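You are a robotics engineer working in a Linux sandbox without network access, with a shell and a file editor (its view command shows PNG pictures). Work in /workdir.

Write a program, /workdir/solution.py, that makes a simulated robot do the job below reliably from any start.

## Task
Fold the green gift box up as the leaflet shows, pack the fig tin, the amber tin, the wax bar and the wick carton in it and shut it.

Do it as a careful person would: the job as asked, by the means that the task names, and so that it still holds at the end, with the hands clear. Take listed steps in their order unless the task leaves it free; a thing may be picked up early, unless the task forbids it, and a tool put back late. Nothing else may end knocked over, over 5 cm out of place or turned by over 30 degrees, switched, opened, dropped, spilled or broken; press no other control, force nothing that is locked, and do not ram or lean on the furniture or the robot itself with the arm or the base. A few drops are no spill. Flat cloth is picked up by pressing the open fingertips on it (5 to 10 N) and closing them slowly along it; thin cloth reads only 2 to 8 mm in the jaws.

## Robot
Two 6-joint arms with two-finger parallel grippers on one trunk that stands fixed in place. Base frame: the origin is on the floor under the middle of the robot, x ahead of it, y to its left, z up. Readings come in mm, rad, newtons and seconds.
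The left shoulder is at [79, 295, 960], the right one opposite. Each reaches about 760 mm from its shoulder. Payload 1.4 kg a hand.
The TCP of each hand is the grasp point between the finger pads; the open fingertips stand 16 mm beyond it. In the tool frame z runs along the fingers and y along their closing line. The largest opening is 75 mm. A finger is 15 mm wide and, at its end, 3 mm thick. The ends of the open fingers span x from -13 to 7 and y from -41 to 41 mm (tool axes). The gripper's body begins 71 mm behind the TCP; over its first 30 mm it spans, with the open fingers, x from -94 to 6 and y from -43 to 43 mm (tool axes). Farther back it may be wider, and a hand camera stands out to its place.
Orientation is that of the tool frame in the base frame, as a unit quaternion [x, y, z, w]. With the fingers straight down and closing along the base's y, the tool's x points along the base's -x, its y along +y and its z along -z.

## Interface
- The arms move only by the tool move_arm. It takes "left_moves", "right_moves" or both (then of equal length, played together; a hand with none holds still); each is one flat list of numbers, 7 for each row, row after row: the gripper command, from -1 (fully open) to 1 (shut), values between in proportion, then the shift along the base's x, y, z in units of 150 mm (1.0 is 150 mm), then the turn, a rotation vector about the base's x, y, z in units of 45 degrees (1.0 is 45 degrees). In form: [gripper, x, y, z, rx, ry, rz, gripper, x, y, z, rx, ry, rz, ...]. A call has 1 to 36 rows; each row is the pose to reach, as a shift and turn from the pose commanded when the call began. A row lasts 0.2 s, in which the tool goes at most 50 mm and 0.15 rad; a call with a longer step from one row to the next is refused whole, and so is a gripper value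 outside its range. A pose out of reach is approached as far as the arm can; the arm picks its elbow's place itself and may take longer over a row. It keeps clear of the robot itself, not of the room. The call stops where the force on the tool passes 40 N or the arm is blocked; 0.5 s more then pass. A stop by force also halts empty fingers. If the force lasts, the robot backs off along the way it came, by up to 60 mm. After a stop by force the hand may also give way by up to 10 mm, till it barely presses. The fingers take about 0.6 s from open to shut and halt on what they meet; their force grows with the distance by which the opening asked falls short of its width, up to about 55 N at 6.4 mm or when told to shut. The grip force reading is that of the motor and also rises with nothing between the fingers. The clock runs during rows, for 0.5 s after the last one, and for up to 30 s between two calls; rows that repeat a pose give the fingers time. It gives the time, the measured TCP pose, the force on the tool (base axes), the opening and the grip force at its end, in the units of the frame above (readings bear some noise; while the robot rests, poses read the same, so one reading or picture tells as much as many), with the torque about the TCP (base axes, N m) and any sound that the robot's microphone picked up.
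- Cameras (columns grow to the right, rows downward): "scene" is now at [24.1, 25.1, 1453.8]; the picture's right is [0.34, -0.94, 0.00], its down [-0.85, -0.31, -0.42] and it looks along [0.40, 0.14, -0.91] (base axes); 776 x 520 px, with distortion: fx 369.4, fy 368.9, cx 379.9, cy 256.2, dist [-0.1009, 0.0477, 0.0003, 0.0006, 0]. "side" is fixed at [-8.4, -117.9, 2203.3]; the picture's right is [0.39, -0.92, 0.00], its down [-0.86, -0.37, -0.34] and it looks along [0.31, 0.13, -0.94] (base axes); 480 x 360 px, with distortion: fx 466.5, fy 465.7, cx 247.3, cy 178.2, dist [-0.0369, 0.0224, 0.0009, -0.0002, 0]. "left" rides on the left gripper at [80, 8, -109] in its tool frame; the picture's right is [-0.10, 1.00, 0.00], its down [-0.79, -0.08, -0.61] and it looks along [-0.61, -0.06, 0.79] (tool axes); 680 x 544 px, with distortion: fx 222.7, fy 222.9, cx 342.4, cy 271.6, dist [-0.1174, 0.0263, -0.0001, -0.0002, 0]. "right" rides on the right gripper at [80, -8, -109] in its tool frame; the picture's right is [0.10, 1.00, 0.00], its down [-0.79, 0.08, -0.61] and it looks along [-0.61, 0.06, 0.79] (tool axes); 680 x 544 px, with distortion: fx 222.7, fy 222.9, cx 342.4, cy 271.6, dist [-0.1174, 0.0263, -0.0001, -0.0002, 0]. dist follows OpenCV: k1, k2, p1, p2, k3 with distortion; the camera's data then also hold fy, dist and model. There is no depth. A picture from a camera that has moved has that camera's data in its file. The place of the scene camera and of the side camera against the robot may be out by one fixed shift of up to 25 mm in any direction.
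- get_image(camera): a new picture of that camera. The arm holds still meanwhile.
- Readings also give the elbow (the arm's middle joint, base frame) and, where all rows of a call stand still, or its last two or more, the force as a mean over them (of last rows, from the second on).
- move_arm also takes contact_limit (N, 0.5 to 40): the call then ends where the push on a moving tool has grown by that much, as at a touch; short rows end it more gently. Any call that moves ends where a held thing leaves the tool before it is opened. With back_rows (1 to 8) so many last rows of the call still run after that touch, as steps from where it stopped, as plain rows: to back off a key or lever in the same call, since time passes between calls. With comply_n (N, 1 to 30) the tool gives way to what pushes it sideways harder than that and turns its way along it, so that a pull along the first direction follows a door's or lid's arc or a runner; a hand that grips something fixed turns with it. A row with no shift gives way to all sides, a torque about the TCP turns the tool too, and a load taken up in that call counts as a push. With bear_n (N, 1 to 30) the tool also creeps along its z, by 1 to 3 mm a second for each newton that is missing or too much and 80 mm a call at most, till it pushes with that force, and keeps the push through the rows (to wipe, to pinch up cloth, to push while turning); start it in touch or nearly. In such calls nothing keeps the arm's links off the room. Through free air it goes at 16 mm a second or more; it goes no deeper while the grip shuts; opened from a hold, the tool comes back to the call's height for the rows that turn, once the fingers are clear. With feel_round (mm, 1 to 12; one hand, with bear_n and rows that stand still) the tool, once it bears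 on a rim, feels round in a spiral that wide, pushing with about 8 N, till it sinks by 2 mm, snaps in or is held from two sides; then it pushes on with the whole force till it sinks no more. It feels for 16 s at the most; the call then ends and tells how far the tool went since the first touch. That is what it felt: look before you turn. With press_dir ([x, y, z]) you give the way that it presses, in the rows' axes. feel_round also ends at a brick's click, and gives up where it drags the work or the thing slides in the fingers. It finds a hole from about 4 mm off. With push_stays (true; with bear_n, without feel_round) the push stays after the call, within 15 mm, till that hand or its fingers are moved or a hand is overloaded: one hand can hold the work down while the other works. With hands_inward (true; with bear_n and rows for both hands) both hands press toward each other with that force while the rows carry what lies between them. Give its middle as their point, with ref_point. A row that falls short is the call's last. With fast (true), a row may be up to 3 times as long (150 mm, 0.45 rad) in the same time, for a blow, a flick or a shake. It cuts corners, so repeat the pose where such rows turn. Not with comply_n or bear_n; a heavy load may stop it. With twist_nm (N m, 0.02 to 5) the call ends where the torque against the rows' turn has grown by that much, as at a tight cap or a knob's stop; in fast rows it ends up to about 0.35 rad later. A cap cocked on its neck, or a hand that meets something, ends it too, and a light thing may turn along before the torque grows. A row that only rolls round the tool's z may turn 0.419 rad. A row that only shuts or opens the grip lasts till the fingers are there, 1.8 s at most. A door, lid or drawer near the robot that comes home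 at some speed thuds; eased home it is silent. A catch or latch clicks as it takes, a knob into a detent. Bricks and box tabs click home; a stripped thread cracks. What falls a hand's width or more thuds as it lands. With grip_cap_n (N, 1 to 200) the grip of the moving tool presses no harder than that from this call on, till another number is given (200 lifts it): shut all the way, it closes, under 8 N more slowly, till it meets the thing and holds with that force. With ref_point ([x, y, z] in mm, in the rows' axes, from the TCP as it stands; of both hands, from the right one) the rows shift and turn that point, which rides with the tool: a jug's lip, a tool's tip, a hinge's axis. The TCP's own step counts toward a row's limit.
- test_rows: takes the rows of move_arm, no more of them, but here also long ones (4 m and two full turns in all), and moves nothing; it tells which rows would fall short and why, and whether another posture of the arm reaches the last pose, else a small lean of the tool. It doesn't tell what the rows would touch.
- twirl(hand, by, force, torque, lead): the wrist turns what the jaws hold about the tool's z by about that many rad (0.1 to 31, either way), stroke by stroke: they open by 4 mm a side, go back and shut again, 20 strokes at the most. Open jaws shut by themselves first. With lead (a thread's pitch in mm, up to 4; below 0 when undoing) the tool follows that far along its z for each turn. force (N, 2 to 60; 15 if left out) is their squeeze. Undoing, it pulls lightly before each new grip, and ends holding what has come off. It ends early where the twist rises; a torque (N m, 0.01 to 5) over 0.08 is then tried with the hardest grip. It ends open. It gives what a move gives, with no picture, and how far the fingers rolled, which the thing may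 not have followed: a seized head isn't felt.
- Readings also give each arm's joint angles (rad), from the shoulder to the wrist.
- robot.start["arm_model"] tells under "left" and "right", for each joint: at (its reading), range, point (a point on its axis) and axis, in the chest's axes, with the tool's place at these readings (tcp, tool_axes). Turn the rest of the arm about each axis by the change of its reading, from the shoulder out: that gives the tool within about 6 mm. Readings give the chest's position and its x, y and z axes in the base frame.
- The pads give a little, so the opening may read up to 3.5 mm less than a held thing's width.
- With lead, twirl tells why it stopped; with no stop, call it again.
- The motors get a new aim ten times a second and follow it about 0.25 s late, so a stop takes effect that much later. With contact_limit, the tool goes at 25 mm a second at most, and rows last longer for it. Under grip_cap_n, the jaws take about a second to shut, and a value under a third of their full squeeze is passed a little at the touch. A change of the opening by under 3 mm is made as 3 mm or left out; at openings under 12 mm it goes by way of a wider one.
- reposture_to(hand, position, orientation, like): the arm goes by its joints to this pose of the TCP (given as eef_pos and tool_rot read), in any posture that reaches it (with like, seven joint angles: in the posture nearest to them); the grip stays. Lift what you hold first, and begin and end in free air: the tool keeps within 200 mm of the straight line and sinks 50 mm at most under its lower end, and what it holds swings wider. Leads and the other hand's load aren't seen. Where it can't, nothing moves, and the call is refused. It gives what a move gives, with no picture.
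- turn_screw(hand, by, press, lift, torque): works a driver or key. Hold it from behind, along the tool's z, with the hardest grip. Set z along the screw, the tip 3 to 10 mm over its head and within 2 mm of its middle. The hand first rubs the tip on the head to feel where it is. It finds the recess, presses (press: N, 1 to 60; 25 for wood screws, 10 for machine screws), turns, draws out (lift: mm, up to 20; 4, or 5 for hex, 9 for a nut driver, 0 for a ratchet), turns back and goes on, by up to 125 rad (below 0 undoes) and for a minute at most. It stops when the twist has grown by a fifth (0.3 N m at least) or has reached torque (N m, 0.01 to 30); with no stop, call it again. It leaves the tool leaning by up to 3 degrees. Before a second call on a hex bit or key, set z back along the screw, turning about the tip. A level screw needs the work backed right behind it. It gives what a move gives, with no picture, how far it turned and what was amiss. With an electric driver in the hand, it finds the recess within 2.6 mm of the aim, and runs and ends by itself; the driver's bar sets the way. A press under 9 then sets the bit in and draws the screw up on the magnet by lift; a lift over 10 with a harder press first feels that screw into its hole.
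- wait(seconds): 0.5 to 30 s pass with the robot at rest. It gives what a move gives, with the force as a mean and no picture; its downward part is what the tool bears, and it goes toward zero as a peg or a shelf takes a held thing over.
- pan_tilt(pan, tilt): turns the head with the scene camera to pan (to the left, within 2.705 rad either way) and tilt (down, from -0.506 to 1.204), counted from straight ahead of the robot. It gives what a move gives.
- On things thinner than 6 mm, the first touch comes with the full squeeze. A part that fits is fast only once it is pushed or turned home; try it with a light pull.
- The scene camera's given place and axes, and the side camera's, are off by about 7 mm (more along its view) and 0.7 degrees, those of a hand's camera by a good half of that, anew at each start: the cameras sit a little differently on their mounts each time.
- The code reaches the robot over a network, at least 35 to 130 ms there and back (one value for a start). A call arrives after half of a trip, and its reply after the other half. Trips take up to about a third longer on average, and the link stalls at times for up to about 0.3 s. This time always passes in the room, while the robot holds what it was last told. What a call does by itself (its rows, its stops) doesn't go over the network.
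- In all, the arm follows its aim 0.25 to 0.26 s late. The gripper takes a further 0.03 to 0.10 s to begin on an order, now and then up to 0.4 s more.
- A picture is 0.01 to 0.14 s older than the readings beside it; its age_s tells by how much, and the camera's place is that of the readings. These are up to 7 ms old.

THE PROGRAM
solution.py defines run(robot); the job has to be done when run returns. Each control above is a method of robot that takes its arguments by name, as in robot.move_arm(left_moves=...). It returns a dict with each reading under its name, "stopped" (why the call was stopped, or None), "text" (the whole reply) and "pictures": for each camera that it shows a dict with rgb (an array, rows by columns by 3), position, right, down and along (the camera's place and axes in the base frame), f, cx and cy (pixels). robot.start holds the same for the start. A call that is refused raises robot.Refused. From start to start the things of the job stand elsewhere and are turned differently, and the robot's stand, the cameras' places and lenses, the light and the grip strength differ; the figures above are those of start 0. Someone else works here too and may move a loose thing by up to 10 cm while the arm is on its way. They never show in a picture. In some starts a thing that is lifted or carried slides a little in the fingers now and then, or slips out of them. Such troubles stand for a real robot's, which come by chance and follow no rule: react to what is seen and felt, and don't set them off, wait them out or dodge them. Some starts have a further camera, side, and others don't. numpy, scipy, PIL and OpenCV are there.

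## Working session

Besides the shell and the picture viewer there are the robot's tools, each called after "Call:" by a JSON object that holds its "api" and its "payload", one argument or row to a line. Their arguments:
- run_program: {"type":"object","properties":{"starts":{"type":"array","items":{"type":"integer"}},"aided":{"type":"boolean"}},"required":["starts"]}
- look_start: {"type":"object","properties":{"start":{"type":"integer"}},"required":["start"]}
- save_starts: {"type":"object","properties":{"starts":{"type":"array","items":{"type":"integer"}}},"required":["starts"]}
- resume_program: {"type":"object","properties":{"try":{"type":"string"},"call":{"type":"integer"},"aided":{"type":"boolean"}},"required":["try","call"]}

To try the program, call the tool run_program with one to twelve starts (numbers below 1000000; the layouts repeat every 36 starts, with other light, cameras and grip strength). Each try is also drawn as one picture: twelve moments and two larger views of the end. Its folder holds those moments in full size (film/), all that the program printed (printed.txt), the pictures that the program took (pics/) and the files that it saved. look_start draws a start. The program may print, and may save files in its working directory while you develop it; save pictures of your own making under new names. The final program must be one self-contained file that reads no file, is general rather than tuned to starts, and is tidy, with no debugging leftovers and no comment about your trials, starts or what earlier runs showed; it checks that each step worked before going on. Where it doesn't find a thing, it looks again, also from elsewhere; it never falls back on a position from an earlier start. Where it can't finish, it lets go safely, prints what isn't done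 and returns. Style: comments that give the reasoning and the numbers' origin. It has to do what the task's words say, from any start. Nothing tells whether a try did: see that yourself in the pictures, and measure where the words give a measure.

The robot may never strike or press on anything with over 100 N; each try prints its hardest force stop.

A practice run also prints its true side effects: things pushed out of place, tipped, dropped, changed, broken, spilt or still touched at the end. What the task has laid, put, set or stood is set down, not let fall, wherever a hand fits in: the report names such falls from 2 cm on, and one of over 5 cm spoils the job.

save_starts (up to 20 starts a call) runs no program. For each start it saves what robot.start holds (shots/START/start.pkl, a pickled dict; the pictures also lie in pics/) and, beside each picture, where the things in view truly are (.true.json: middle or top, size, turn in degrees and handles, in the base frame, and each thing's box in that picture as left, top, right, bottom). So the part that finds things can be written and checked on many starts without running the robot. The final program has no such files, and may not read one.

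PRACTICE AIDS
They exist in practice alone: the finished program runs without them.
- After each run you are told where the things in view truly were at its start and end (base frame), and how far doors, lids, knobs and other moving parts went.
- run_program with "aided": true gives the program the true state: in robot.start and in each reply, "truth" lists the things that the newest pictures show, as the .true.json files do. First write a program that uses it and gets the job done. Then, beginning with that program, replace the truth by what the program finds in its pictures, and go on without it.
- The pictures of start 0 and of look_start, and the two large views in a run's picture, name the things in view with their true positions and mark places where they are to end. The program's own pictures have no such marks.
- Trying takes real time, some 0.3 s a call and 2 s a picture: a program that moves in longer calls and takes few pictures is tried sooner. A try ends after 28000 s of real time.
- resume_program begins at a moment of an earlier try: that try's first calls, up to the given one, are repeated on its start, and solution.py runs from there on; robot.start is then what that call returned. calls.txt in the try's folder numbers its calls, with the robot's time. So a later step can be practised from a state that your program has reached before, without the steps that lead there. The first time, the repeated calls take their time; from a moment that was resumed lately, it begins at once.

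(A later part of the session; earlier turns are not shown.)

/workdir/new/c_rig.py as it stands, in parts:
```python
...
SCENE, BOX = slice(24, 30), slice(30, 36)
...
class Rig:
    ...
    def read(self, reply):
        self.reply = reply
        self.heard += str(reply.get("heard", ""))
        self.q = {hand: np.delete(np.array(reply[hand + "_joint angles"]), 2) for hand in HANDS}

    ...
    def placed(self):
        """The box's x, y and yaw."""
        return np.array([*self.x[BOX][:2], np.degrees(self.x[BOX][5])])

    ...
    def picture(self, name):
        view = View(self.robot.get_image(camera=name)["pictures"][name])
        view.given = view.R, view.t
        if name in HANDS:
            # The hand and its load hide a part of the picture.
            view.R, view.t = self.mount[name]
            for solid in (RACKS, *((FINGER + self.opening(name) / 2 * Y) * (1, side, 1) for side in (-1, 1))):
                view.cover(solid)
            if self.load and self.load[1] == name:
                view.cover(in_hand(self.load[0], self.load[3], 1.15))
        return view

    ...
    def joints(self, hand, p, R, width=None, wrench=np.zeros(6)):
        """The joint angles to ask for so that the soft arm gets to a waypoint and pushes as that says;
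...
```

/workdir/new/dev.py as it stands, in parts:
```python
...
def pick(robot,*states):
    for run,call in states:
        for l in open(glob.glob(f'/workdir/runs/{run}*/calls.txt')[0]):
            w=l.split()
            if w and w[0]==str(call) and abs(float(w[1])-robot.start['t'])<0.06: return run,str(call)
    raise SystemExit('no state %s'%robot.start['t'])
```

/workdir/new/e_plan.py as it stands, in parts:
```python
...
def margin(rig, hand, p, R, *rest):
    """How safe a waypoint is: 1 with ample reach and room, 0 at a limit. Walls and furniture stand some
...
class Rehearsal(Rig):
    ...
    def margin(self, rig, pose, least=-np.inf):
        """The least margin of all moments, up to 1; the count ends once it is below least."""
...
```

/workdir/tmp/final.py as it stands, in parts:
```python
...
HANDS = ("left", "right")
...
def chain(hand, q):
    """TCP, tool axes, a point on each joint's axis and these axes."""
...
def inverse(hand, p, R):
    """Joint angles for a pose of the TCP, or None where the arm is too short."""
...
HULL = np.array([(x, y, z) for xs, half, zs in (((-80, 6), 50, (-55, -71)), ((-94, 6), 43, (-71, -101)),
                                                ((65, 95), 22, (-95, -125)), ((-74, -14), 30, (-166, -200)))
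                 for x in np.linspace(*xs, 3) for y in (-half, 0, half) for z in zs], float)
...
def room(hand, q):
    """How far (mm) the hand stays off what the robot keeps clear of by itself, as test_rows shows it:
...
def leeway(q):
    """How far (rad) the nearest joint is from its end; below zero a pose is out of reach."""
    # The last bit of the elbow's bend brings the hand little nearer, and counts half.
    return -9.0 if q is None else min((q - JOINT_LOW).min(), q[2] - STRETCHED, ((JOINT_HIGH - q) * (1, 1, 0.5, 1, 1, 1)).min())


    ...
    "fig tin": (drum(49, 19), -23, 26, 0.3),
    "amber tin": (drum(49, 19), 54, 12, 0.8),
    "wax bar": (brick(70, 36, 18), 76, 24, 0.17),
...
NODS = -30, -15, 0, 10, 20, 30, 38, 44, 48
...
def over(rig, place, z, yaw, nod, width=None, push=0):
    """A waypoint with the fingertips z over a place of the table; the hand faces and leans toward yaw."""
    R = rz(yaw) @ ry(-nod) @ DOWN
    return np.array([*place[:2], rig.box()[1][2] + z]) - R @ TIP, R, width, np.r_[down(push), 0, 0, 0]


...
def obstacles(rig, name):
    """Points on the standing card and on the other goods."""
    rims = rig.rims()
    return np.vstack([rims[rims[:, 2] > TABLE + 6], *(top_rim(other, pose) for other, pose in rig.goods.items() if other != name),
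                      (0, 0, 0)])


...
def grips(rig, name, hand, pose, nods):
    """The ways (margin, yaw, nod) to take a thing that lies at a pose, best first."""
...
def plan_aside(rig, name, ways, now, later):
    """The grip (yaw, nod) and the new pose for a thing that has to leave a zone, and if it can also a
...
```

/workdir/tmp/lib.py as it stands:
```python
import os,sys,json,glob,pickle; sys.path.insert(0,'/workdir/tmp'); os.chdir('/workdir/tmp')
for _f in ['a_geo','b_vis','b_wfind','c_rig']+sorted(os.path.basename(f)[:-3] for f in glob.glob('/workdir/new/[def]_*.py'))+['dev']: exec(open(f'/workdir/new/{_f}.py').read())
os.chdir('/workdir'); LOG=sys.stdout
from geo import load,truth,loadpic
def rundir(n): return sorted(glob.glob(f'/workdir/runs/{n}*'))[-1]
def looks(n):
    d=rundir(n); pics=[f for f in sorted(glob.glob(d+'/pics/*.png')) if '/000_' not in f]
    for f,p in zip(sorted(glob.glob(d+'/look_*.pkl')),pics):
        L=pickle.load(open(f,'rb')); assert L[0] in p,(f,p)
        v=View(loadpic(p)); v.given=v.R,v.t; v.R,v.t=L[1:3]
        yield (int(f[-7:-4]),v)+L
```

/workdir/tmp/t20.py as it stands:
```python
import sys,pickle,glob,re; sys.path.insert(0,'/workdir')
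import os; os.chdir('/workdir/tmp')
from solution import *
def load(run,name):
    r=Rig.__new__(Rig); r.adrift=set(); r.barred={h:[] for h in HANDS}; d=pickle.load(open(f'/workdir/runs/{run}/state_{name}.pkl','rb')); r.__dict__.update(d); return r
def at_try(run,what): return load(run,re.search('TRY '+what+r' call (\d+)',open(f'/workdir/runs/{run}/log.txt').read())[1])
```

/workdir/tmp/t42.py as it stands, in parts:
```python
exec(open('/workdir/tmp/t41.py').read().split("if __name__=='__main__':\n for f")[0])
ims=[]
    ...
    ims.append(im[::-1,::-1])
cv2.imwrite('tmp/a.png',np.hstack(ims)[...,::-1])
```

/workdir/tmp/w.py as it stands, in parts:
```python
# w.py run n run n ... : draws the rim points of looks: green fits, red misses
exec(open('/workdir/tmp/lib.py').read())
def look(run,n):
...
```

```bash
cd /workdir && cat new/e_plan.py; sed -n 1,140p new/a_geo.py
```

```text
# ---------------------------------------------------------------- planning

APART = 105                      # the robot keeps the arms' middle lines about so far from each other


def inside_table(rig, points):
    """How far points lie inside the table's edges."""
    return np.minimum(points[..., :2] - rig.table, rig.table + TABLE_SIZE - points[..., :2]).min(-1)


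def off_leaflet(rig, points):
    """How far points stay off the leaflet and the space behind it."""
    x, y, z = ((points - (*rig.leaflet[:2], TABLE)) @ rz(rig.leaflet[2])).T
    c, s = SHEET[1, 2], SHEET[1, 0]
    return np.max([z * s - x * c, -y, y - SHEET_SIZE[0], z - SHEET_SIZE[1] * c], 0).min()


def margin(rig, hand, p, R, *rest):
    """How safe a waypoint is: 1 with ample reach and room, 0 at a limit. Walls and furniture stand some
    100 mm beyond the table's ends and right behind it."""
    q = rig.joints(hand, p, R, *rest)
    if q is None or any(np.abs(q - barred).max() < 0.15 for barred in rig.barred[hand]):
        return -60
    points = np.vstack([p + HULL @ R.T, p])
    x, y, z = (points - (*rig.table, TABLE)).T
    return min(leeway(q) / 0.15, room(hand, q) / 10, z[:-1].min() / 10, off_leaflet(rig, points) / 25,
               (TABLE_SIZE[0] - x.max()) / 20, (y.min() + 100) / 20, (TABLE_SIZE[1] + 100 - y.max()) / 20)


class Rehearsal(Rig):
    """Goes through moves without the robot, and notes what they ask of the hands and where the card is."""

    def __init__(self, pose, folds, moves, *how):
        self.x, self.P, self.stand = np.zeros(36), np.zeros((36, 36)), np.array(pose, float)
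        self.folds, self.play, self.parked = {**dict.fromkeys(FOLDS, 0), **folds}, {}, set(HANDS)
        self.aim, self.clamped, self.pried, self.heard = {}, False, None, ""
        self.place(pose)
        self.moments, self.card, middle = [], [self.rims()], self.stand * (1, 1, 0)
        # Where hands press on the card, and where weight lies on it.
        self.pressed, self.laden = [middle], [middle, self.card[0].mean(0)]
        moves(self, *how)

    def pose(self, hand, x=None):
        return self.aim[hand][:2]

    def look(self, *_):
        self.card.append(self.rims())

    def within_reach(self, hand, waypoint):
        return waypoint

    def park(self, hand):
        self.parked.add(hand)

    def move(self, ways, **_):
        self.parked -= set(ways)
        for hand, way in ways.items():
            for waypoint in way:
                self.aim[hand] = p, R, _, wrench = waypoint
                self.pressed += [p + R @ TIP] * int(wrench[2] < -5.5)
                self.moments.append([(name, *self.aim[name]) for name in (hand, OTHER[hand]) if name not in self.parked])

    def drive(self, hand, way, most, **_):
        self.move({hand: way})

    def opening(self, hand):
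        return 0

    def unsure(self, *_):
        pass

    def shift(self, pose):
        """The turn and shift that take the rehearsal to another pose of the box."""
        B = rz(pose[2] - self.stand[2])
        return B, (*pose[:2], 0) - B @ (*self.stand[:2], 0)

    def margin(self, rig, pose, least=-np.inf):
        """The least margin of all moments, up to 1; the count ends once it is below least."""
        B, t = self.shift(pose)
        # The card has to stay off the leaflet, and lie on the table wherever it is pressed down. Weights
        # keep 20 mm more from the edge, as the box may be left so far off its stand and must not tip.
        worst = min(1, off_leaflet(rig, np.vstack(self.card) @ B.T + t) / 20, inside_table(rig, self.pressed @ B.T + t).min() / 8,
                    (inside_table(rig, self.laden @ B.T + t).min() - 20) / 12)
        for moment in self.moments:
            ways = [(hand, B @ p + t, B @ R, width, np.r_[B @ wrench[:3], B @ wrench[3:]]) for hand, p, R, width, wrench in moment]
            worst = min(worst, margin(rig, *ways[0]))
            if len(ways) == 2 and worst > -9:
                worst = min(worst, (cdist(*(bones(way[0], rig.joints(*way)) for way in ways)).min() - APART) / 20)
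            if worst < least:
                break
        return worst

    def footprint(self, pose):
        """Points of the table that the card covers or that the hands pass lower over than a tin is high."""
        points = np.vstack([*self.card, *(np.vstack([p + HULL @ R.T, p + R @ TIP]) for (_, p, R, *_), *_ in self.moments)])
        B, t = self.shift(pose)
        return (points[points[:, 2] < TABLE + 34] @ B.T + t)[:, :2]


def choose_stand(rig, rehearsals, wish, toll=0.0):
    """The pose of the box at which rehearsed moves have the best margin, less a price for its distance
    from a wish and a toll for leaving that at all."""
    poses = np.array(list(product(range(300, 471, 10), range(-140, 141, 20), wish[2] + np.arange(-24, 25, 6))))
    prices = np.linalg.norm((poses - wish) / (300, 300, 40), axis=1) + toll * (poses != wish).any(1)
    best = -np.inf, wish
    for price, pose in zip(np.sort(prices), poses[prices.argsort()]):
        worst = 1
        for rehearsal in rehearsals:
            if worst - price > best[0]:
                worst = min(worst, rehearsal.margin(rig, pose, best[0] + price))
        best = max(best, (worst - price, pose), key=lambda option: option[0])
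    return best[1]


def swept(folds, start, end):
    """Points of the table that the card covers on its way from one pose to another."""
    points = rim_points(frames(folds), RIM_POINT[::5], RIM_PANEL[::5])
    points = np.vstack([points[points[:, 2] < 34], (0, 0, 0), (175, 0, 0) if not folds.get("back wall") else (0, 0, 0)])
    return np.vstack([(points @ rz(yaw).T)[:, :2] + (x, y) for x, y, yaw in np.linspace(start, end, 16)])


"""Folds the green gift box in the leaflet's order, packs the four goods in it and shuts it.

The arms are soft and their readings are some degrees out, while the card has to be met to a
millimetre or two. So a model of the blank is fitted to the pictures before each touch; that tells
where the box is and how far its flaps are folded, and calibrates the arms as they work. All moves
are given in the box's frame. Each step ends with a look, and is done again if it has not worked.
"""
import re
from collections import namedtuple
from contextlib import suppress
from copy import copy
from itertools import product

import cv2
import numpy as np
from scipy.optimize import least_squares
from scipy.spatial import cKDTree
from scipy.spatial.distance import cdist
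from scipy.spatial.transform import Rotation

# Lengths are in mm, forces in N, the folds' and the tool's angles in degrees, joints in rad.
HANDS = ("left", "right")
OTHER = {"left": "right", "right": "left"}
SIDE = {"left": 1, "right": -1}
X, Y, Z = np.eye(3)
TABLE = 740.0                    # height of the table top
DOWN = np.diag([-1.0, 1, -1])    # tool axes with the fingers straight down, closing along y
TIP = (1.5, 0, 16)               # middle of the fingers' ends in the tool frame
FACE = (1.5, -4.5, 6)            # the sloping back of a shut finger, on which a card's edge rides
END = (1.5, -3, 16)              # the edge of its end, with which it pushes a flap
EYE = (80, 0, -109)              # about where a hand's camera is


class Unfinished(Exception):
    """A step that cannot be got done."""


def turned(vector):
    """Matrix of a rotation vector (rad)."""
    return cv2.Rodrigues(np.array(vector, float))[0]


def turn_of(matrix):
    """Rotation vector (rad) of a matrix."""
    return Rotation.from_matrix(matrix).as_rotvec()


def rx(degrees):
    return turned(np.radians(degrees) * X)


def ry(degrees):
    return turned(np.radians(degrees) * Y)


def rz(degrees):
    return turned(np.radians(degrees) * Z)


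def heading(degrees):
    return rz(degrees)[:, 0]


def wrap(degrees, period=360):
    return (degrees + period / 2) % period - period / 2


def lean(azimuth, tilt, yaw=0):
    """Attitude of a hand that is turned by yaw and whose fingers point tilt off plumb toward azimuth."""
    return turned(np.radians(tilt) * heading(azimuth - 90)) @ rz(yaw)


def ruler(degrees):
    """Cosine and sine of an angle."""
    return heading(degrees)[:2]


# ---------------------------------------------------------------- arms

# Link lengths and joint ranges are those of robot.start["arm_model"]; the left arm mirrors the right.
SHOULDER = np.array([60, -300, 960.0])
WRIST_TO_TCP = np.array([44, 0, 166.3])
UPPER_ARM, FOREARM = 264.0, np.array([245, 0, 60.0])
TOOL_AT_ZERO = np.array([[0, 0, 1], [0, 1, 0], [-1, 0, 0.0]])
MIRROR = np.diag([1.0, -1, 1])
JOINT_LOW = np.array([-2.583, -1.536, 0.035, -1.536, 0.035, -2.059])
JOINT_HIGH = np.array([3.019, 2.059, 3.054, 1.536, 3.107, 2.059])
STRETCHED = 0.54                 # the elbow's angle 6 mm short of the arm's full length


def chain(hand, q):
    """TCP, tool axes, a point on each joint's axis and these axes."""
    A = turned(q[0] * Z)
    pitch = q[1] + q[2] - np.pi / 2
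    shoulder = SHOULDER + 20 * A[:, 0]
    elbow = shoulder + A @ turned(q[1] * Y)[:, 2] * UPPER_ARM
    wrist = elbow + A @ turned(pitch * Y) @ FOREARM
    B = A @ turned((pitch + q[3]) * Y)
    knuckle = wrist + 74 * B[:, 0]
    R = B @ turned((np.pi / 2 - q[4]) * Z) @ turned(q[5] * X) @ TOOL_AT_ZERO
    p = knuckle + R @ WRIST_TO_TCP
    points = np.array([SHOULDER, shoulder, elbow, wrist, knuckle, knuckle])
    axes = np.array([Z, A[:, 1], A[:, 1], A[:, 1], -B[:, 2], R[:, 2]])
    if hand == "left":
        return MIRROR @ p, MIRROR @ R @ MIRROR, points @ MIRROR, -axes @ MIRROR
    return p, R, points, axes


def forward(hand, q):
    return chain(hand, q)[:2]


def inverse(hand, p, R):
    """Joint angles for a pose of the TCP, or None where the arm is too short."""
    if hand == "left":
        p, R = MIRROR @ p, MIRROR @ R @ MIRROR
    w = p - R @ WRIST_TO_TCP - SHOULDER
    q1 = np.arctan2(w[1], w[0])
    A = turned(q1 * Z)
    z = A.T @ R[:, 2]
    q5 = np.pi / 2 - np.arcsin(np.clip(z[1], -1, 1))
    pitch = np.arctan2(-z[2], z[0])
    pitch += 2 * np.pi * (pitch < -np.pi / 2)
    M = (A @ turned(pitch * Y) @ turned((np.pi / 2 - q5) * Z)).T @ R @ TOOL_AT_ZERO.T
    out, up = np.hypot(w[0], w[1]) - 20 - 74 * np.cos(pitch), w[2] + 74 * np.sin(pitch)
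    span, fore = np.hypot(out, up), np.linalg.norm(FOREARM)
    c = (UPPER_ARM ** 2 + fore ** 2 - span ** 2) / (2 * UPPER_ARM * fore)
    if abs(c) > 1:
        return None
    q2 = np.arctan2(out, up) - np.arccos((UPPER_ARM ** 2 + span ** 2 - fore ** 2) / (2 * UPPER_ARM * span))
    q3 = np.pi - np.arccos(c) + np.arctan2(FOREARM[2], FOREARM[0])
    return np.array([q1, q2, q3, pitch - (q2 + q3 - np.pi / 2), q5, np.arctan2(M[2, 1], M[1, 1])])


# Corners of the gripper's racks and body, of its camera and of the wrist, in the tool frame.
HULL = np.array([(x, y, z) for xs, half, zs in (((-80, 6), 50, (-55, -71)), ((-94, 6), 43, (-71, -101)),
                                                ((65, 95), 22, (-95, -125)), ((-74, -14), 30, (-166, -200)))
                 for x in np.linspace(*xs, 3) for y in (-half, 0, half) for z in zs], float)
# Corners of a finger, counted from its pad, and of the racks that the fingers run on.
FINGER = np.array([(x, y, z) for z, xs, thick in ((17, (-4, 7), 4), (-13, (-26, 7), 10), (-55, (-55, 7), 28)) for x in xs for y in (-1, thick)], float)
```

```bash
cd /workdir && cat > tmp/pp.py <<'EOF'
# pp.py run n... : shows the pictures taken at these calls
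exec(open('/workdir/tmp/lib.py').read())
d=rundir(sys.argv[1]); pics=[f for f in sorted(glob.glob(d+'/pics/*.png')) if '/000_' not in f]
k=[int(l.split()[0].rstrip(':')) for l in open(d+'/calls.txt') if 'get_image' in l]; k=k[len(k)-len(pics):]
def pic(n): return pics[k.index(n)]
if __name__=='__main__':
  ims=[]
  for n in map(int,sys.argv[2:]):
    im=cv2.imread(pic(n)); ims.append(cv2.resize(im[::-1,::-1] if 'scene' not in pic(n) else im[:,48:728],(680,544)))
  cv2.imwrite('tmp/a.png',np.hstack(ims))
EOF
python tmp/pp.py 122_start109 307 315; sed -n 140,264p new/a_geo.py
```

```text
FINGER = np.array([(x, y, z) for z, xs, thick in ((17, (-4, 7), 4), (-13, (-26, 7), 10), (-55, (-55, 7), 28)) for x in xs for y in (-1, thick)], float)
RACKS = HULL[:18]


def room(hand, q):
    """How far (mm) the hand stays off what the robot keeps clear of by itself, as test_rows shows it:
    the plate that the arms stand on, the shoulders, and (but for the camera) the trunk."""
    p, R = forward(hand, q)
    x, y, z = (p + HULL @ R.T).T
    return min(np.maximum(x - 176, z - 878).min(),
               np.maximum(np.hypot(x - SHOULDER[0], np.abs(y) + SHOULDER[1]) - 76, z - 1060).min(),
               np.maximum(x - 144, np.abs(y) - 136)[HULL[:, 0] < 50].min())


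def bones(hand, q):
    """Points along the forearm, the wrist and the gripper."""
    p, R, points, _ = chain(hand, q)
    joints = points[2], points[3], points[4], p + R @ (-44, 0, -80)
    return np.concatenate([np.linspace(a, b, n) for a, b, n in zip(joints, joints[1:], (10, 4, 4))])


def leeway(q):
    """How far (rad) the nearest joint is from its end; below zero a pose is out of reach."""
    # The last bit of the elbow's bend brings the hand little nearer, and counts half.
    return -9.0 if q is None else min((q - JOINT_LOW).min(), q[2] - STRETCHED, ((JOINT_HIGH - q) * (1, 1, 0.5, 1, 1, 1)).min())


# ---------------------------------------------------------------- the blank

# The box's frame: origin on the table under the middle of the floor, u toward the lid, v to the
# left, z up. The outlines are measured on the flat blank.
CARD = 1.5
HALF_U, HALF_V, WALL = 65.5, 86.2, 48.6


def panel(parent, pivot, axis, outline, flip=1):
    outline = np.array(outline, float)[::flip] * [1, flip]
    return parent, np.array([pivot[0], flip * pivot[1], 0.0]), np.array([flip * axis[0], axis[1], 0.0]), outline


def strip(u0, u1, half0, half1):
    return [(u0, -half0), (u1, -half1), (u1, half1), (u0, half0)]


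# name: the panel that it hangs on, a point of the crease, the axis that folds it inward, outline
PANELS = {
    "floor": panel(None, (0, 0), (0, 0), strip(-HALF_U, HALF_U, HALF_V, HALF_V)),
    "front wall": panel("floor", (-HALF_U, 0), (0, 1), strip(-114.1, -HALF_U, HALF_V, HALF_V)),
    "wall top": panel("front wall", (-114.1, 0), (0, 1), strip(-120, -114.1, 84, 84)),
    "inner wall": panel("wall top", (-120, 0), (0, 1), [
        (-165.8, -81.2), (-120, -84), (-120, 84), (-165.8, 81.2), (-165.8, 65), (-168, 63), (-168, 31),
        (-165.8, 29), (-165.8, -29), (-168, -31), (-168, -63), (-165.8, -65)]),
    "back wall": panel("floor", (HALF_U, 0), (0, -1), strip(HALF_U, 114, 84.5, 84.5)),
    "lid": panel("back wall", (114, 0), (0, -1), strip(114, 237.2, 82.1, 82.1)),
    "flap": panel("lid", (237.2, 0), (0, -1), strip(237.2, 277.3, 77, 65.5)),
}
for _hand, _flip in SIDE.items():
    PANELS[_hand + " side"] = panel("floor", (0, HALF_V), (1, 0), [
        (-62.7, HALF_V), (62.7, HALF_V), (62.7, 135.1), (-62.7, 135.1)], _flip)
    PANELS[_hand + " front ear"] = panel(_hand + " side", (-62.7, 0), (0, 1), [
        (-121, 90), (-62.7, 90), (-62.7, 133.5), (-103.5, 133.5), (-121, 124.2)], _flip)
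    PANELS[_hand + " back ear"] = panel(_hand + " side", (62.7, 0), (0, -1), [
        (62.7, 90), (117, 90), (117, 124.2), (99.5, 133.4), (62.7, 133.4)], _flip)
    PANELS[_hand + " wing"] = panel("lid", (0, 82.1), (1, 0), [
        (120.5, 82.1), (231.4, 82.1), (215.3, 122.7), (167, 122.7), (150, 115.5), (137, 106.3), (125.5, 93)], _flip)
FOLDS = list(PANELS)[1:]


def frames(folds):
    """For each panel, the turn and shift that take its flat outline to its place in the box's frame."""
    out = {"floor": (np.eye(3), CARD / 2 * Z)}
    for name in FOLDS:
        parent, pivot, axis, _ = PANELS[name]
        (R0, t0), R = out[parent], turned(np.radians(folds.get(name, 0)) * axis)
        out[name] = R0 @ R, R0 @ (pivot - R @ pivot) + t0
    return out


def hangs_on(name, fold):
    return name is not None and (name == fold or hangs_on(PANELS[name][0], fold))


def within(outline, points):
    a, b = outline, np.roll(outline, -1, 0)
    x, y = points[:, :1], points[:, 1:2]
    with np.errstate(all="ignore"):
        crossed = ((a[:, 1] > y) != (b[:, 1] > y)) & (x < (b - a)[:, 0] * (y - a[:, 1]) / (b - a)[:, 1] + a[:, 0])
    return crossed.sum(1) % 2 == 1


def sample_rims(step=4.0):
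    """Points along all outlines: their panel, place, direction, and whether the card is cut there."""
    rows = []
    for name, (*_, outline) in PANELS.items():
        for a, b in zip(outline, np.roll(outline, -1, 0)):
            length = np.linalg.norm(b - a)
            n = int((length - 3) / step)
            rows += [(name, (*a + (b - a) * (1.5 + (i + 0.5) * (length - 3) / n) / length, 0), (*(b - a) / length, 0))
                     for i in range(n)]
    names, points, along = (np.array(column) for column in zip(*rows))
    beyond = points + 0.2 * np.cross(along, Z)
    creased = np.zeros(len(names), bool)
    for name, (parent, *_, outline) in PANELS.items():
        joined = [n for n in PANELS if n == parent or PANELS[n][0] == name]
        creased |= np.isin(names, joined) & within(outline, beyond)
    return names, points, along, ~creased


RIM_PANEL, RIM_POINT, RIM_ALONG, RIM_CUT = sample_rims()


def sight_lines(placed, eye, points, own=None):
    """Whether the rays from the eye through the points meet card: before the point, and anywhere."""
    rays = points - eye
    before, anywhere = np.zeros((2, len(points)), bool)
    for name, (R, t) in placed.items():
        e, d = (eye - t) @ R, rays @ R
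        with np.errstate(all="ignore"):
            s = -e[2] / d[:, 2]
        met = within(PANELS[name][3], e + d * s[:, None]) & (s > 0) & (own != name)
        anywhere |= met
        before |= met & ((1 - s) * np.linalg.norm(rays, axis=1) > 2)
    return before, anywhere
```

View /workdir/tmp/a.png

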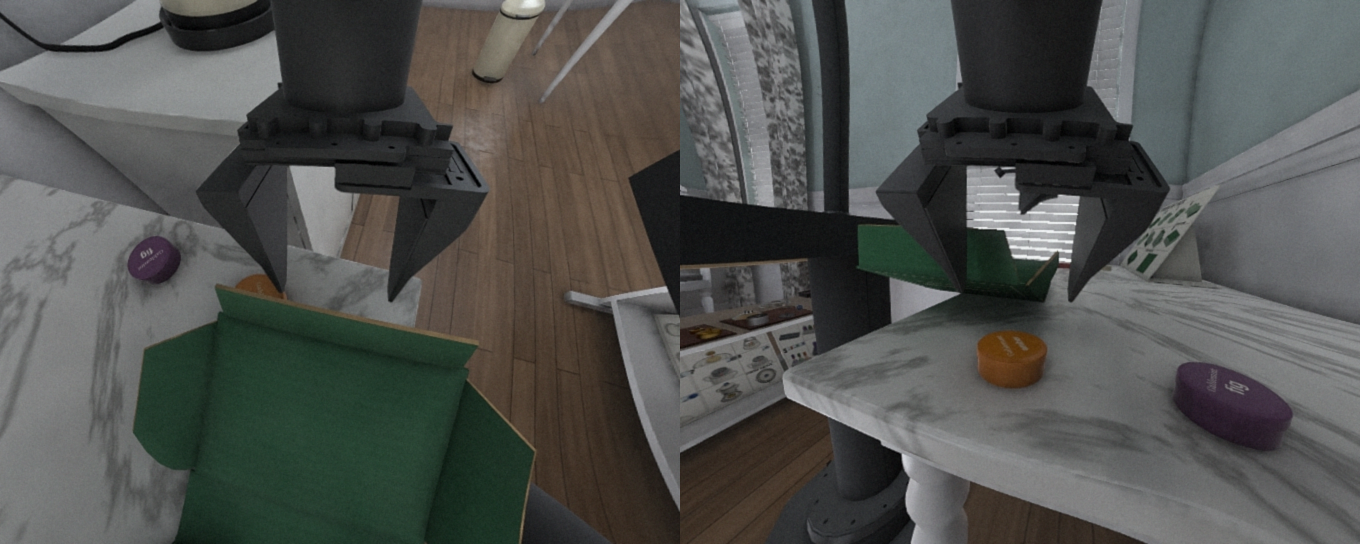

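```bash
cd /workdir/tmp && cat > t50.py <<'EOF'
from t20 import *
r=load('122_start109','313'); name='amber tin'
print(r.table,r.placed(),r.goods, r.x[BOX][2])
r.q={h:inverse(h,*r.aim[h][:2]) for h in HANDS}
zones=list(r.zones.values())[list(r.zones).index('left wing crease'):]
ways=grips(r,name,'right',r.goods[name],NODS); print(ways[:12])
yaw,nod,pose=plan_aside(r,name,ways,zones[0],np.vstack(zones)); print(yaw,nod,pose)
p,R,*_=over(r,(466,-256),3,yaw,nod); H=p+HULL@R.T; print(H[:,2].min(),H[:,1].min()); q=r.joints('right',p,R); print(q,chain('right',q)[2]); print(margin(r,'right',p,R))
EOF
python t50.py; cd ..; grep -v '^ *$' runs/122_start109/printed.txt | tail -5; ls runs/122_start109 | grep -v -E "^(look|state)_"; ./U 122_start109 "TRY put the amber tin aside 2" "TRY put the amber tin aside 4" 150
```

```text
[340 -312] [385 -1 -89] {'fig tin': array([601, -262, 14]), 'amber tin': array([469, -243, 165]), 'wax bar': array([609, 434, 21]), 'wick carton': array([458, 400, 15])} 0.7034646421873776
[(np.float64(0.0854041992273812), 100, 44), (np.float64(0.03345764114177738), -60, -30), (np.float64(0.00031087762741054803), 100, 48), (np.float64(-0.23447272205901395), -80, -30), (-0.6066666666666667, -180, -30), (-0.6133333333333334, 160, -30), (-0.6133333333333334, -160, -30), (-0.6200000000000001, 140, -30), (-0.6200000000000001, -140, -30), (-0.6266666666666667, 120, -30), (-0.6266666666666667, -120, -30), (-0.6333333333333334, 100, -30)]
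100 44 [580 -160 75]
758.5996248418613 -422.5155247684153
[-0 1 1 1 1 -2] [[60 -300 960]
 [80 -301 960]
 [293 -316 1115]
 [506 -331 980]
 [488 -330 909]
 [488 -330 909]]
-0.5257762384207638
put the amber tin aside: the amber tin is not between the fingers
put the amber tin aside: the amber tin is not between the fingers
put the amber tin aside: the amber tin is not between the fingers
put the amber tin aside: the amber tin is not between the fingers
put the amber tin aside: the amber tin is not between the fingers
calls.txt
film
film.png
log.txt
pics
printed.txt
solution.py
TRY put the amber tin aside 2 call 321
322  r [245 79 55] is [250 76 52] F [-1 -1 1] w71.1 g0  
   sight 323 amber tin 0.93 [467 -256 1] off [-12 -13] z 749.0 tilt 0
324  r [257 76 12] is [260 74 24] F [-3 -2 9] w71.1 g0  
325  r [257 76 3] is [260 75 22] F [-2 -2 11] w71.1 g0  
326  r [257 76 3] is [260 74 21] F [-3 -3 11] w0.0 g9  
BLOCKED the amber tin is not between the fingers
327  r [260 75 22] is [260 72 24] F [-2 3 2] w0.0 g8  
328  r [223 -31 162] is [225 -35 158] F [2 4 0] w0.0 g8  
   sight 329 amber tin 0.94 [470 -245 184] off [-9 -2] z 749.0 tilt 0
  => put the amber tin aside False | lw=58 lbe=91 f=55 rw=58 rbe=91 bw=19 ls=89 rs=92 rfe=90 fw=89 wt=86 iw=93 lfe=90
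TRY put the amber tin aside 3 call 329
330  r [246 80 55] is [249 77 51] F [-0 0 1] w71.1 g0  
   sight 331 amber tin 0.93 [467 -256 -3] off [-12 -13] z 749.0 tilt 0
332  r [257 76 12] is [259 74 23] F [-2 -2 8] w71.1 g0  
333  r [257 76 3] is [259 74 22] F [-3 -5 11] w71.1 g0  
334  r [257 76 3] is [259 72 20] F [-3 -4 11] w0.0 g29  
BLOCKED the amber tin is not between the fingers
335  r [259 72 20] is [260 69 23] F [-2 4 2]  
336  r [223 -31 162] is [224 -36 157] F [1 3 -0]  
   sight 337 amber tin 0.95 [469 -245 167] off [-10 -2] z 749.0 tilt 0
  => put the amber tin aside False | lw=58 lbe=91 f=55 rw=58 rbe=91 bw=19 ls=89 rs=92 rfe=90 fw=89 wt=86 iw=93 lfe=90
TRY put the amber tin aside 4 call 337
```

```bash
cd /workdir && python tmp/pp.py 122_start109 323 353
```

```text
(no output)
```

View /workdir/tmp/a.png

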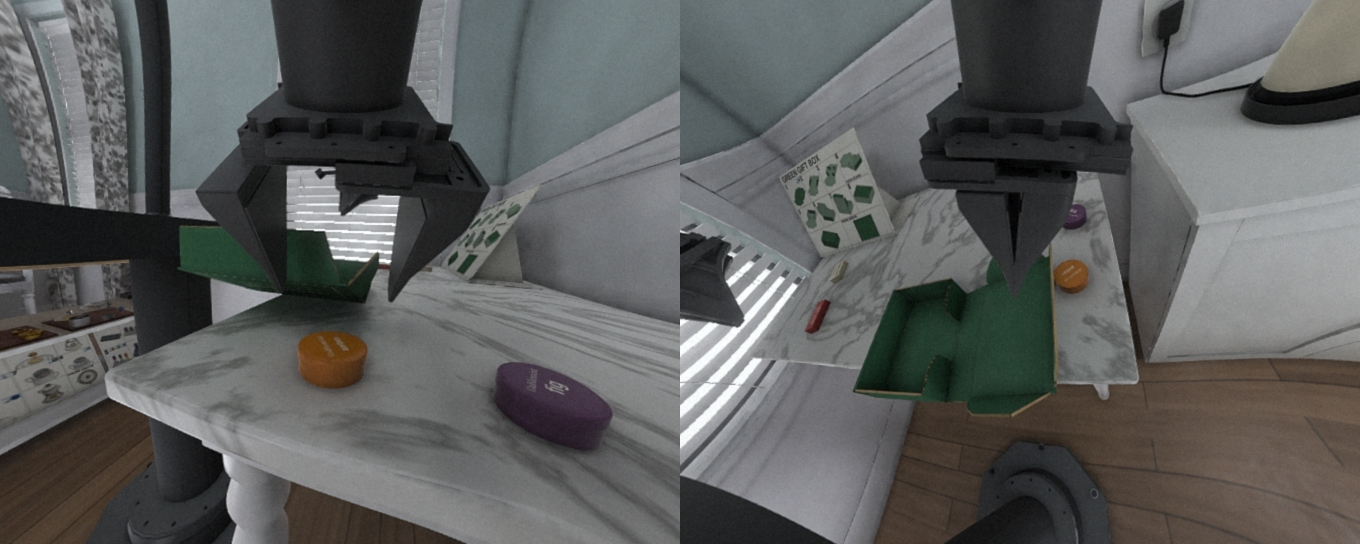

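```bash
cd /workdir/tmp && cat > t51.py <<'EOF'
from t20 import *
r=load('122_start105','367'); name='wick carton'; hand='left'
print(r.table,r.placed(),r.goods, r.x[BOX][2])
r.q={h:inverse(h,*r.aim[h][:2]) for h in HANDS}
others=obstacles(r,name)
np.set_printoptions(formatter={'float':lambda x:'%.2f'%x})
for start in (r.goods[name],np.array([199,348,83.])):
  print(start)
  for a in (-60,-42,-30,-15,0,15,30,42,60):
    for b in (0,180):
      row=[]
      for nod in NODS:
        p,R,*_=over(r,start,5,start[2]+a+b,nod); q=r.joints(hand,p,R)
        row.append('%5.1f/%5.1f'%(leeway(q)/.15,room(hand,q)/10) if q is not None else '     -     ')
      print('%4d'%(a+b),*row)
EOF
python t51.py; cd ..; grep -n -A22 "^def drag" old2/*.py | cut -c1-190 | head -40; python tmp/pp.py 122_start105 369 375; grep -A3 -E "^37[01] " runs/122_start105/calls.txt | cut -c1-200
```

```text
[144 -292] [308 80 -82] {'fig tin': array([261, 104, 125]), 'amber tin': array([270, 48, 166]), 'wax bar': array([359, 73, 99]), 'wick carton': array([198, 342, 83])} -0.3161743619498832
[198.45 341.65 83.42]
 -60   2.9/  0.6   2.1/ -1.2   1.2/ -2.5   0.6/ -4.8   0.1/ -6.7  -0.5/ -8.5  -1.0/-10.4  -4.9/-11.4  -9.4/-11.4
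 120 -10.0/-10.7  -4.9/ -8.4  -5.8/ -6.3  -6.1/ -5.0  -6.3/ -3.9  -6.4/ -2.6  -6.5/ -1.3  -6.6/ -0.3  -6.6/  0.4
 -42   2.8/  0.4   2.0/ -1.2   1.2/ -2.5   0.6/ -4.3   0.1/ -6.3  -0.3/ -8.5  -0.7/ -9.3  -0.9/ -9.8  -0.9/-11.0
 138  -0.6/ -9.8  -0.5/ -8.0  -2.8/ -6.3  -3.8/ -5.0  -4.5/ -4.0  -5.1/ -3.2  -5.4/ -2.3  -5.6/ -1.4  -5.8/ -0.9
 -30   2.7/  0.3   1.9/ -0.9   1.1/ -2.5   0.6/ -4.3   0.2/ -6.3  -0.2/ -7.0  -0.4/ -8.1  -0.4/ -8.8  -0.4/ -9.0
 150  -0.1/ -8.5  -0.2/ -7.5  -1.0/ -6.3  -2.3/ -5.0  -3.3/ -4.0  -4.1/ -3.2  -4.6/ -2.7  -5.0/ -2.0  -5.2/ -1.5
 -15   2.5/ -0.7   1.7/ -1.4   1.0/ -2.5   0.6/ -3.3   0.3/ -3.8   0.1/ -4.8   0.1/ -5.1   0.2/ -5.3   0.3/ -5.4
 165   0.4/ -6.8   0.2/ -5.9   0.3/ -5.1  -0.4/ -4.6  -1.8/ -4.0  -2.9/ -3.2  -3.6/ -2.8  -4.1/ -2.4  -4.4/ -2.1
   0   2.2/ -1.8   1.5/ -2.0   0.9/ -2.3   0.6/ -2.4   0.5/ -2.6   0.4/ -2.8   0.5/ -2.9   0.5/ -3.0  -0.3/ -3.1
 180   0.9/ -3.8   0.5/ -3.6   0.5/ -3.4   0.6/ -3.2  -0.1/ -3.0  -1.5/ -2.8  -2.5/ -2.6  -3.2/ -2.5  -3.6/ -2.4
  15   1.8/ -4.0   1.2/ -3.8   0.8/ -3.5   0.6/ -3.3   0.6/ -3.1   0.7/ -2.9  -0.1/ -2.7  -1.2/ -2.6  -1.9/ -2.5
 195   1.3/ -2.2   0.9/ -2.3   0.6/ -2.6   0.6/ -2.7   0.8/ -2.9   0.0/ -3.1  -1.2/ -3.3  -2.0/ -3.4  -2.6/ -3.5
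  30   1.4/ -6.9   0.9/ -6.0   0.6/ -5.1   0.6/ -4.6   0.8/ -4.0  -0.4/ -3.3  -1.6/ -2.9  -2.5/ -2.5  -3.1/ -2.2
 210   1.8/ -1.0   1.2/ -1.6   0.8/ -2.3   0.6/ -4.0   0.6/ -4.6   0.8/ -5.6   0.3/ -6.0  -0.7/ -6.2  -1.4/ -6.3
  42   1.0/ -8.3   0.6/ -7.4   0.5/ -6.1   0.6/ -5.0  -0.2/ -4.1  -1.7/ -3.4  -2.7/ -2.7  -3.4/ -2.1  -3.9/ -1.7
 222   2.1/ -0.1   1.4/ -1.2   0.9/ -2.4   0.6/ -4.1   0.5/ -6.1   0.5/ -7.3   0.7/ -7.9   0.6/ -9.0  -0.2/ -9.1
  60   0.5/-10.2   0.2/ -8.2   0.3/ -6.3  -0.8/ -5.1  -2.2/ -4.1  -3.3/ -3.2  -4.1/ -2.1  -4.6/ -1.2  -5.0/ -0.7
 240   2.4/ -0.1   1.7/ -1.2   1.0/ -2.4   0.6/ -4.1   0.3/ -6.1   0.2/ -8.4   0.1/-10.3   0.2/-10.5   0.3/-10.8
[199.00 348.00 83.00]
 -60   3.0/  0.6   2.1/ -1.1   1.2/ -2.5   0.7/ -4.4   0.1/ -6.3  -0.5/ -8.5  -1.0/-10.4  -5.1/-11.3  -9.8/-11.4
 120 -10.7/-10.6  -5.8/ -8.3  -6.3/ -6.3  -6.4/ -5.0  -6.5/ -3.9  -6.6/ -2.6  -6.7/ -1.2  -6.7/ -0.2  -6.7/  0.5
 -42   2.9/  0.4   2.0/ -1.1   1.2/ -2.5   0.7/ -4.2   0.1/ -6.3  -0.4/ -8.5  -0.7/ -9.3  -0.9/ -9.8      -     
 138  -0.7/ -9.8  -1.2/ -8.0  -3.3/ -6.3  -4.2/ -5.0  -4.8/ -4.0  -5.3/ -3.2  -5.6/ -2.2  -5.8/ -1.3  -5.9/ -0.8
 -30   2.7/  0.4   1.9/ -0.9   1.2/ -2.5   0.7/ -4.3   0.2/ -6.3  -0.2/ -7.0  -0.4/ -8.1  -0.5/ -8.8  -0.5/ -9.0
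 150  -0.2/ -8.5  -0.3/ -7.5  -1.4/ -6.3  -2.7/ -5.0  -3.6/ -4.0  -4.3/ -3.2  -4.8/ -2.6  -5.1/ -1.9  -5.3/ -1.4
 -15   2.5/ -0.6   1.8/ -1.3   1.1/ -2.5   0.7/ -3.3   0.3/ -3.8   0.1/ -4.8   0.0/ -5.2   0.1/ -5.4   0.2/ -5.4
 165   0.3/ -6.8   0.1/ -5.9   0.3/ -5.1  -0.8/ -4.6  -2.0/ -4.0  -3.1/ -3.2  -3.8/ -2.8  -4.3/ -2.3  -4.6/ -2.0
   0   2.2/ -1.7   1.6/ -1.9   1.0/ -2.2   0.7/ -2.4   0.5/ -2.6   0.4/ -2.7   0.5/ -2.9   0.6/ -3.0   0.1/ -3.0
 180   0.8/ -3.8   0.5/ -3.6   0.5/ -3.3   0.7/ -3.1  -0.4/ -3.0  -1.7/ -2.8  -2.7/ -2.6  -3.3/ -2.4  -3.7/ -2.3
  15   1.9/ -3.8   1.3/ -3.6   0.8/ -3.4   0.7/ -3.2   0.6/ -3.0   0.7/ -2.8   0.3/ -2.6  -0.8/ -2.5  -1.5/ -2.5
 195   1.3/ -2.1   0.8/ -2.3   0.6/ -2.5   0.7/ -2.7   0.8/ -2.9  -0.2/ -3.1  -1.4/ -3.2  -2.2/ -3.3  -2.7/ -3.4
  30   1.5/ -6.8   1.0/ -5.8   0.7/ -5.0   0.7/ -4.5   0.8/ -3.9  -0.1/ -3.3  -1.3/ -2.8  -2.2/ -2.4  -2.8/ -2.2
 210   1.7/ -1.0   1.2/ -1.5   0.8/ -2.3   0.7/ -3.9   0.7/ -4.5   0.9/ -5.4   0.1/ -5.8  -0.9/ -6.0  -1.6/ -6.1
  42   1.1/ -8.1   0.7/ -7.4   0.6/ -6.0   0.7/ -5.0   0.1/ -4.1  -1.3/ -3.4  -2.4/ -2.7  -3.2/ -2.1  -3.7/ -1.7
 222   2.0/ -0.1   1.4/ -1.2   0.9/ -2.3   0.7/ -4.1   0.6/ -6.1   0.6/ -7.1   0.8/ -7.9   0.3/ -8.8  -0.4/ -8.9
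  60   0.6/-10.1   0.3/ -8.1   0.4/ -6.3  -0.5/ -5.1  -1.9/ -4.1  -3.1/ -3.1  -3.9/ -2.0  -4.4/ -1.2  -4.8/ -0.6
 240   2.4/ -0.1   1.7/ -1.2   1.0/ -2.4   0.7/ -4.1   0.4/ -6.1   0.2/ -8.4   0.2/-10.2   0.3/-10.4   0.5/-10.8
370 740.5 s move_arm
371 746.2 s move_arm
372 749.4 s move_arm
373 751.2 s move_arm
374 753.0 s move_arm
```

View /workdir/tmp/a.png

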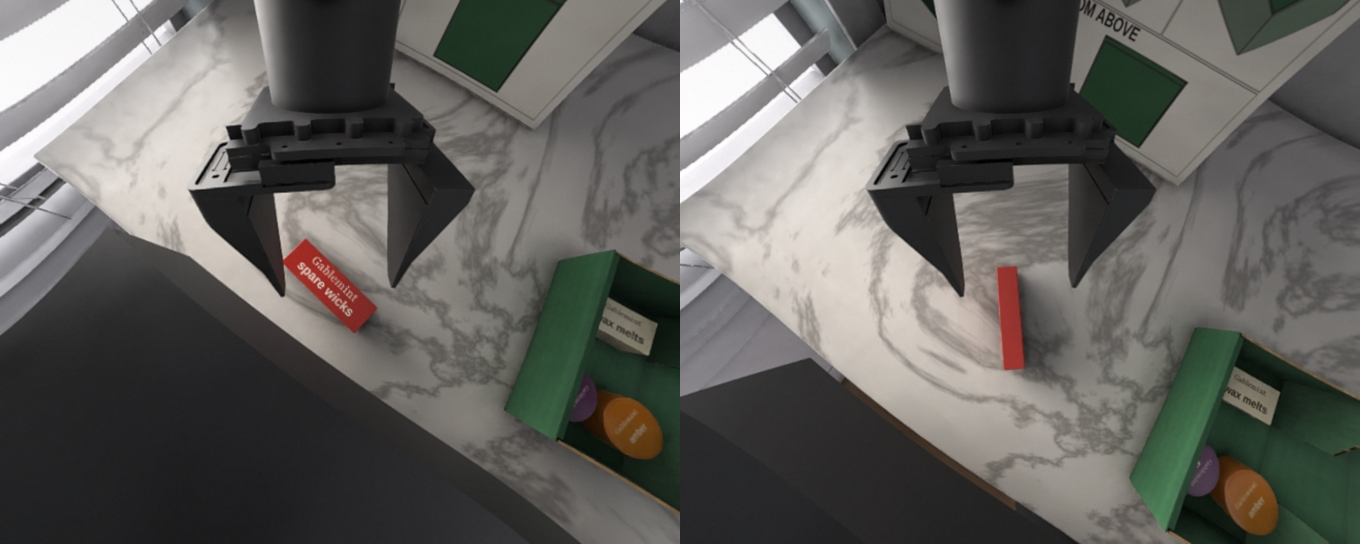

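```bash
cd /workdir && for f in $(grep -l "^def drag" runs/*/solution.py | awk -F'[/_]' '!s[$2]++' ); do echo $f $(sed -n '/^def drag/,/^def plan_aside/p' $f | md5sum | cut -c1-6); done | sort -t/ -k2 -n | awk '!s[$2]++'; f=$(grep -l "^def drag" runs/11[0-7]*/solution.py | tail -1); echo $f; sed -n '/^def drag/,/^def [a-z_]*(/p' $f | cut -c1-200 | head -40; grep -l "TRY pack the wick carton 1\|wick carton aside 1" runs/1[01]*/log.txt | head -20
```

```text
runs/032_start13/solution.py b8ef90
runs/120_start21/solution.py a53a24
runs/121_start36/solution.py 488342

runs/103_start3/log.txt
runs/109_start6/log.txt
runs/109_start9/log.txt
runs/112_start16/log.txt
runs/112_start18/log.txt
runs/115_start34/log.txt
```

```bash
cd /workdir && sed -n '/^def drag/,/^def plan_aside/p' runs/120_start33/solution.py | cut -c1-200; grep -E "^(TRY|END|FINAL|BLOCKED|PLAN)|sight.*wick" runs/120_start33/log.txt | cut -c1-150 | grep -E "wick|END|FINAL"; ./U 120_start33 "TRY pack the wick carton 0" "TRY pack the wick carton 2" 150 | head -50
```

```text
def drag(rig, name):
    """Draws a thing that the open fingers cannot get round to where they can, with the shut ones on its top."""
    hand, start, others = SEATS[name][2], rig.goods[name], obstacles(rig, name)

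    def worth(shift):
        gap = min(clearance(name, start + f * shift, others[:, :2]) for f in (0.25, 0.5, 0.75, 1))
        return min(grips(rig, name, hand, start + shift, [PACK_NOD])[0][0], gap / 10,
                   (inside_table(rig, start + shift) - 35) / 10) - np.linalg.norm(shift) / 500

    def safety(way):
        waypoints = [over(rig, start + f * shift, z, *way) for f in (0, 1) for z in (top, 55)]
        clear = all(shortfall(p + HULL @ R.T, others, 28) <= 0 for p, R, *_ in waypoints)
        return min(1, *(margin(rig, hand, *waypoint) for waypoint in waypoints)) - 9 * (not clear) - abs(way[1]) / 200

    top, shift = np.ptp(GOODS[name][0][:, 2]), max((d * heading(a) for d in (50, 90) for a in range(0, 360, 30)), key=worth)
    way = max(product(range(-180, 180, 30), NODS), key=safety)
    if safety(way) < 0:
        raise Unfinished(f"the {name} is out of reach")
    pose, arm = hover(rig, name, hand, *way, 60), Hand(rig, hand)
    arm.go(over(rig, pose, 40, *way, 0), over(rig, pose, top + 6, *way), step=6)
    # The rubber tips hold better than the table does; 4 N leave no dent.
    arm.go(over(rig, pose, top, *way), over(rig, pose, top, *way, push=4), step=3, rest=2)
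    arm.go(over(rig, pose + shift, top, *way, push=4), step=6, rest=2)
    arm.go(over(rig, pose + shift, top, *way), over(rig, pose + shift, 55, *way), over(rig, pose + shift, 70, *way, 60), step=10)
    rig.goods[name] = pose + shift


def plan_aside(rig, name, ways, now, later):
   sight 22 wick carton 0.95 [199 345 83] off [-9 -5] z 749.0 tilt 0
TRY pack the wick carton 0 call 355
   sight 357 wick carton 0.97 [200 350 83] off [-14 1] z 749.0 tilt 0
   sight 364 wick carton 0.95 [210 346 84] off [-9 -4] z 749.0 tilt 0
TRY pack the wick carton 1 call 364
   sight 366 wick carton 0.97 [209 350 83] off [-10 -0] z 749.0 tilt 0
   sight 373 wick carton 0.96 [214 347 84] off [-9 -3] z 749.0 tilt 0
TRY pack the wick carton 2 call 373
   sight 375 wick carton 0.98 [214 350 84] off [-9 -0] z 749.0 tilt 0
   sight 382 wick carton 0.95 [238 350 85] off [-8 -3] z 749.0 tilt 0
TRY pack the wick carton 3 call 382
   sight 384 wick carton 0.97 [238 356 84] off [-9 3] z 749.0 tilt 0
   sight 394 wick carton 0.86 [317 67 97] off [4 -19] z 751.0 tilt 0
END OK
FINAL rfe=90 rs=90 lfe=90 fw=89 wt=87 ls=90 iw=93 rbe=91 bw=88 lbe=91 rw=96 lw=96 l=95 f=85 [-26 -40 11] [32 -43 11] [0 51 10] [-4 7 10] calls 435 135
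TRY pack the wick carton 0 call 355
356  l [-276 -72 55] is [-276 -74 54] F [1 -0 3] w59.5 g0  
   sight 357 wick carton 0.97 [200 350 83] off [-14 1] z 749.0 tilt 0
358  l [-281 -71 24] is [-282 -72 24] F [-0 0 2]  
359  l [-281 -71 18] is [-281 -73 23] F [1 -1 9]  
360  l [-269 19 18] is [-267 22 10] F [-0 -4 2]  
361  l [-269 19 70] is [-270 19 69] F [1 -1 -1] w60.2 g0  
362  l [-134 70 161] is [-137 70 159] F [0 4 -1] w60.2 g0  
   look 363 s  411/454  box [306 82] -83 off [2 8 -1] 1.1 f=48(55) lw=102(96) OFF
   sight 364 wick carton 0.95 [210 346 84] off [-9 -4] z 749.0 tilt 0
  => pack the wick carton False | rfe=90 rs=89 lfe=90 fw=89 wt=88 ls=89 iw=92 rbe=91 bw=21 lbe=91 rw=96 lw=96 f=55
TRY pack the wick carton 1 call 364
365  l [-275 -62 55] is [-274 -64 55] F [-0 -1 2] w60.2 g0  
   sight 366 wick carton 0.97 [209 350 83] off [-10 -0] z 749.0 tilt 0
367  l [-279 -63 24] is [-280 -65 24] F [0 -1 2]  
368  l [-279 -63 18] is [-280 -65 23] F [1 1 9]  
369  l [-268 26 18] is [-268 29 10] F [-0 -3 1]  
370  l [-268 26 70] is [-270 27 68] F [1 -0 -2] w60.2 g0  
371  l [-135 70 171] is [-134 70 169] F [0 4 0] w60.2 g0  
   look 372 s  416/459  box [306 81] -83 off [2 7 -1] 1.4  
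   sight 373 wick carton 0.96 [214 347 84] off [-9 -3] z 749.0 tilt 0
  => pack the wick carton False | rfe=90 rs=89 lfe=90 fw=89 wt=88 ls=89 iw=92 rbe=91 bw=21 lbe=91 rw=96 lw=96 f=55
TRY pack the wick carton 2 call 373
```

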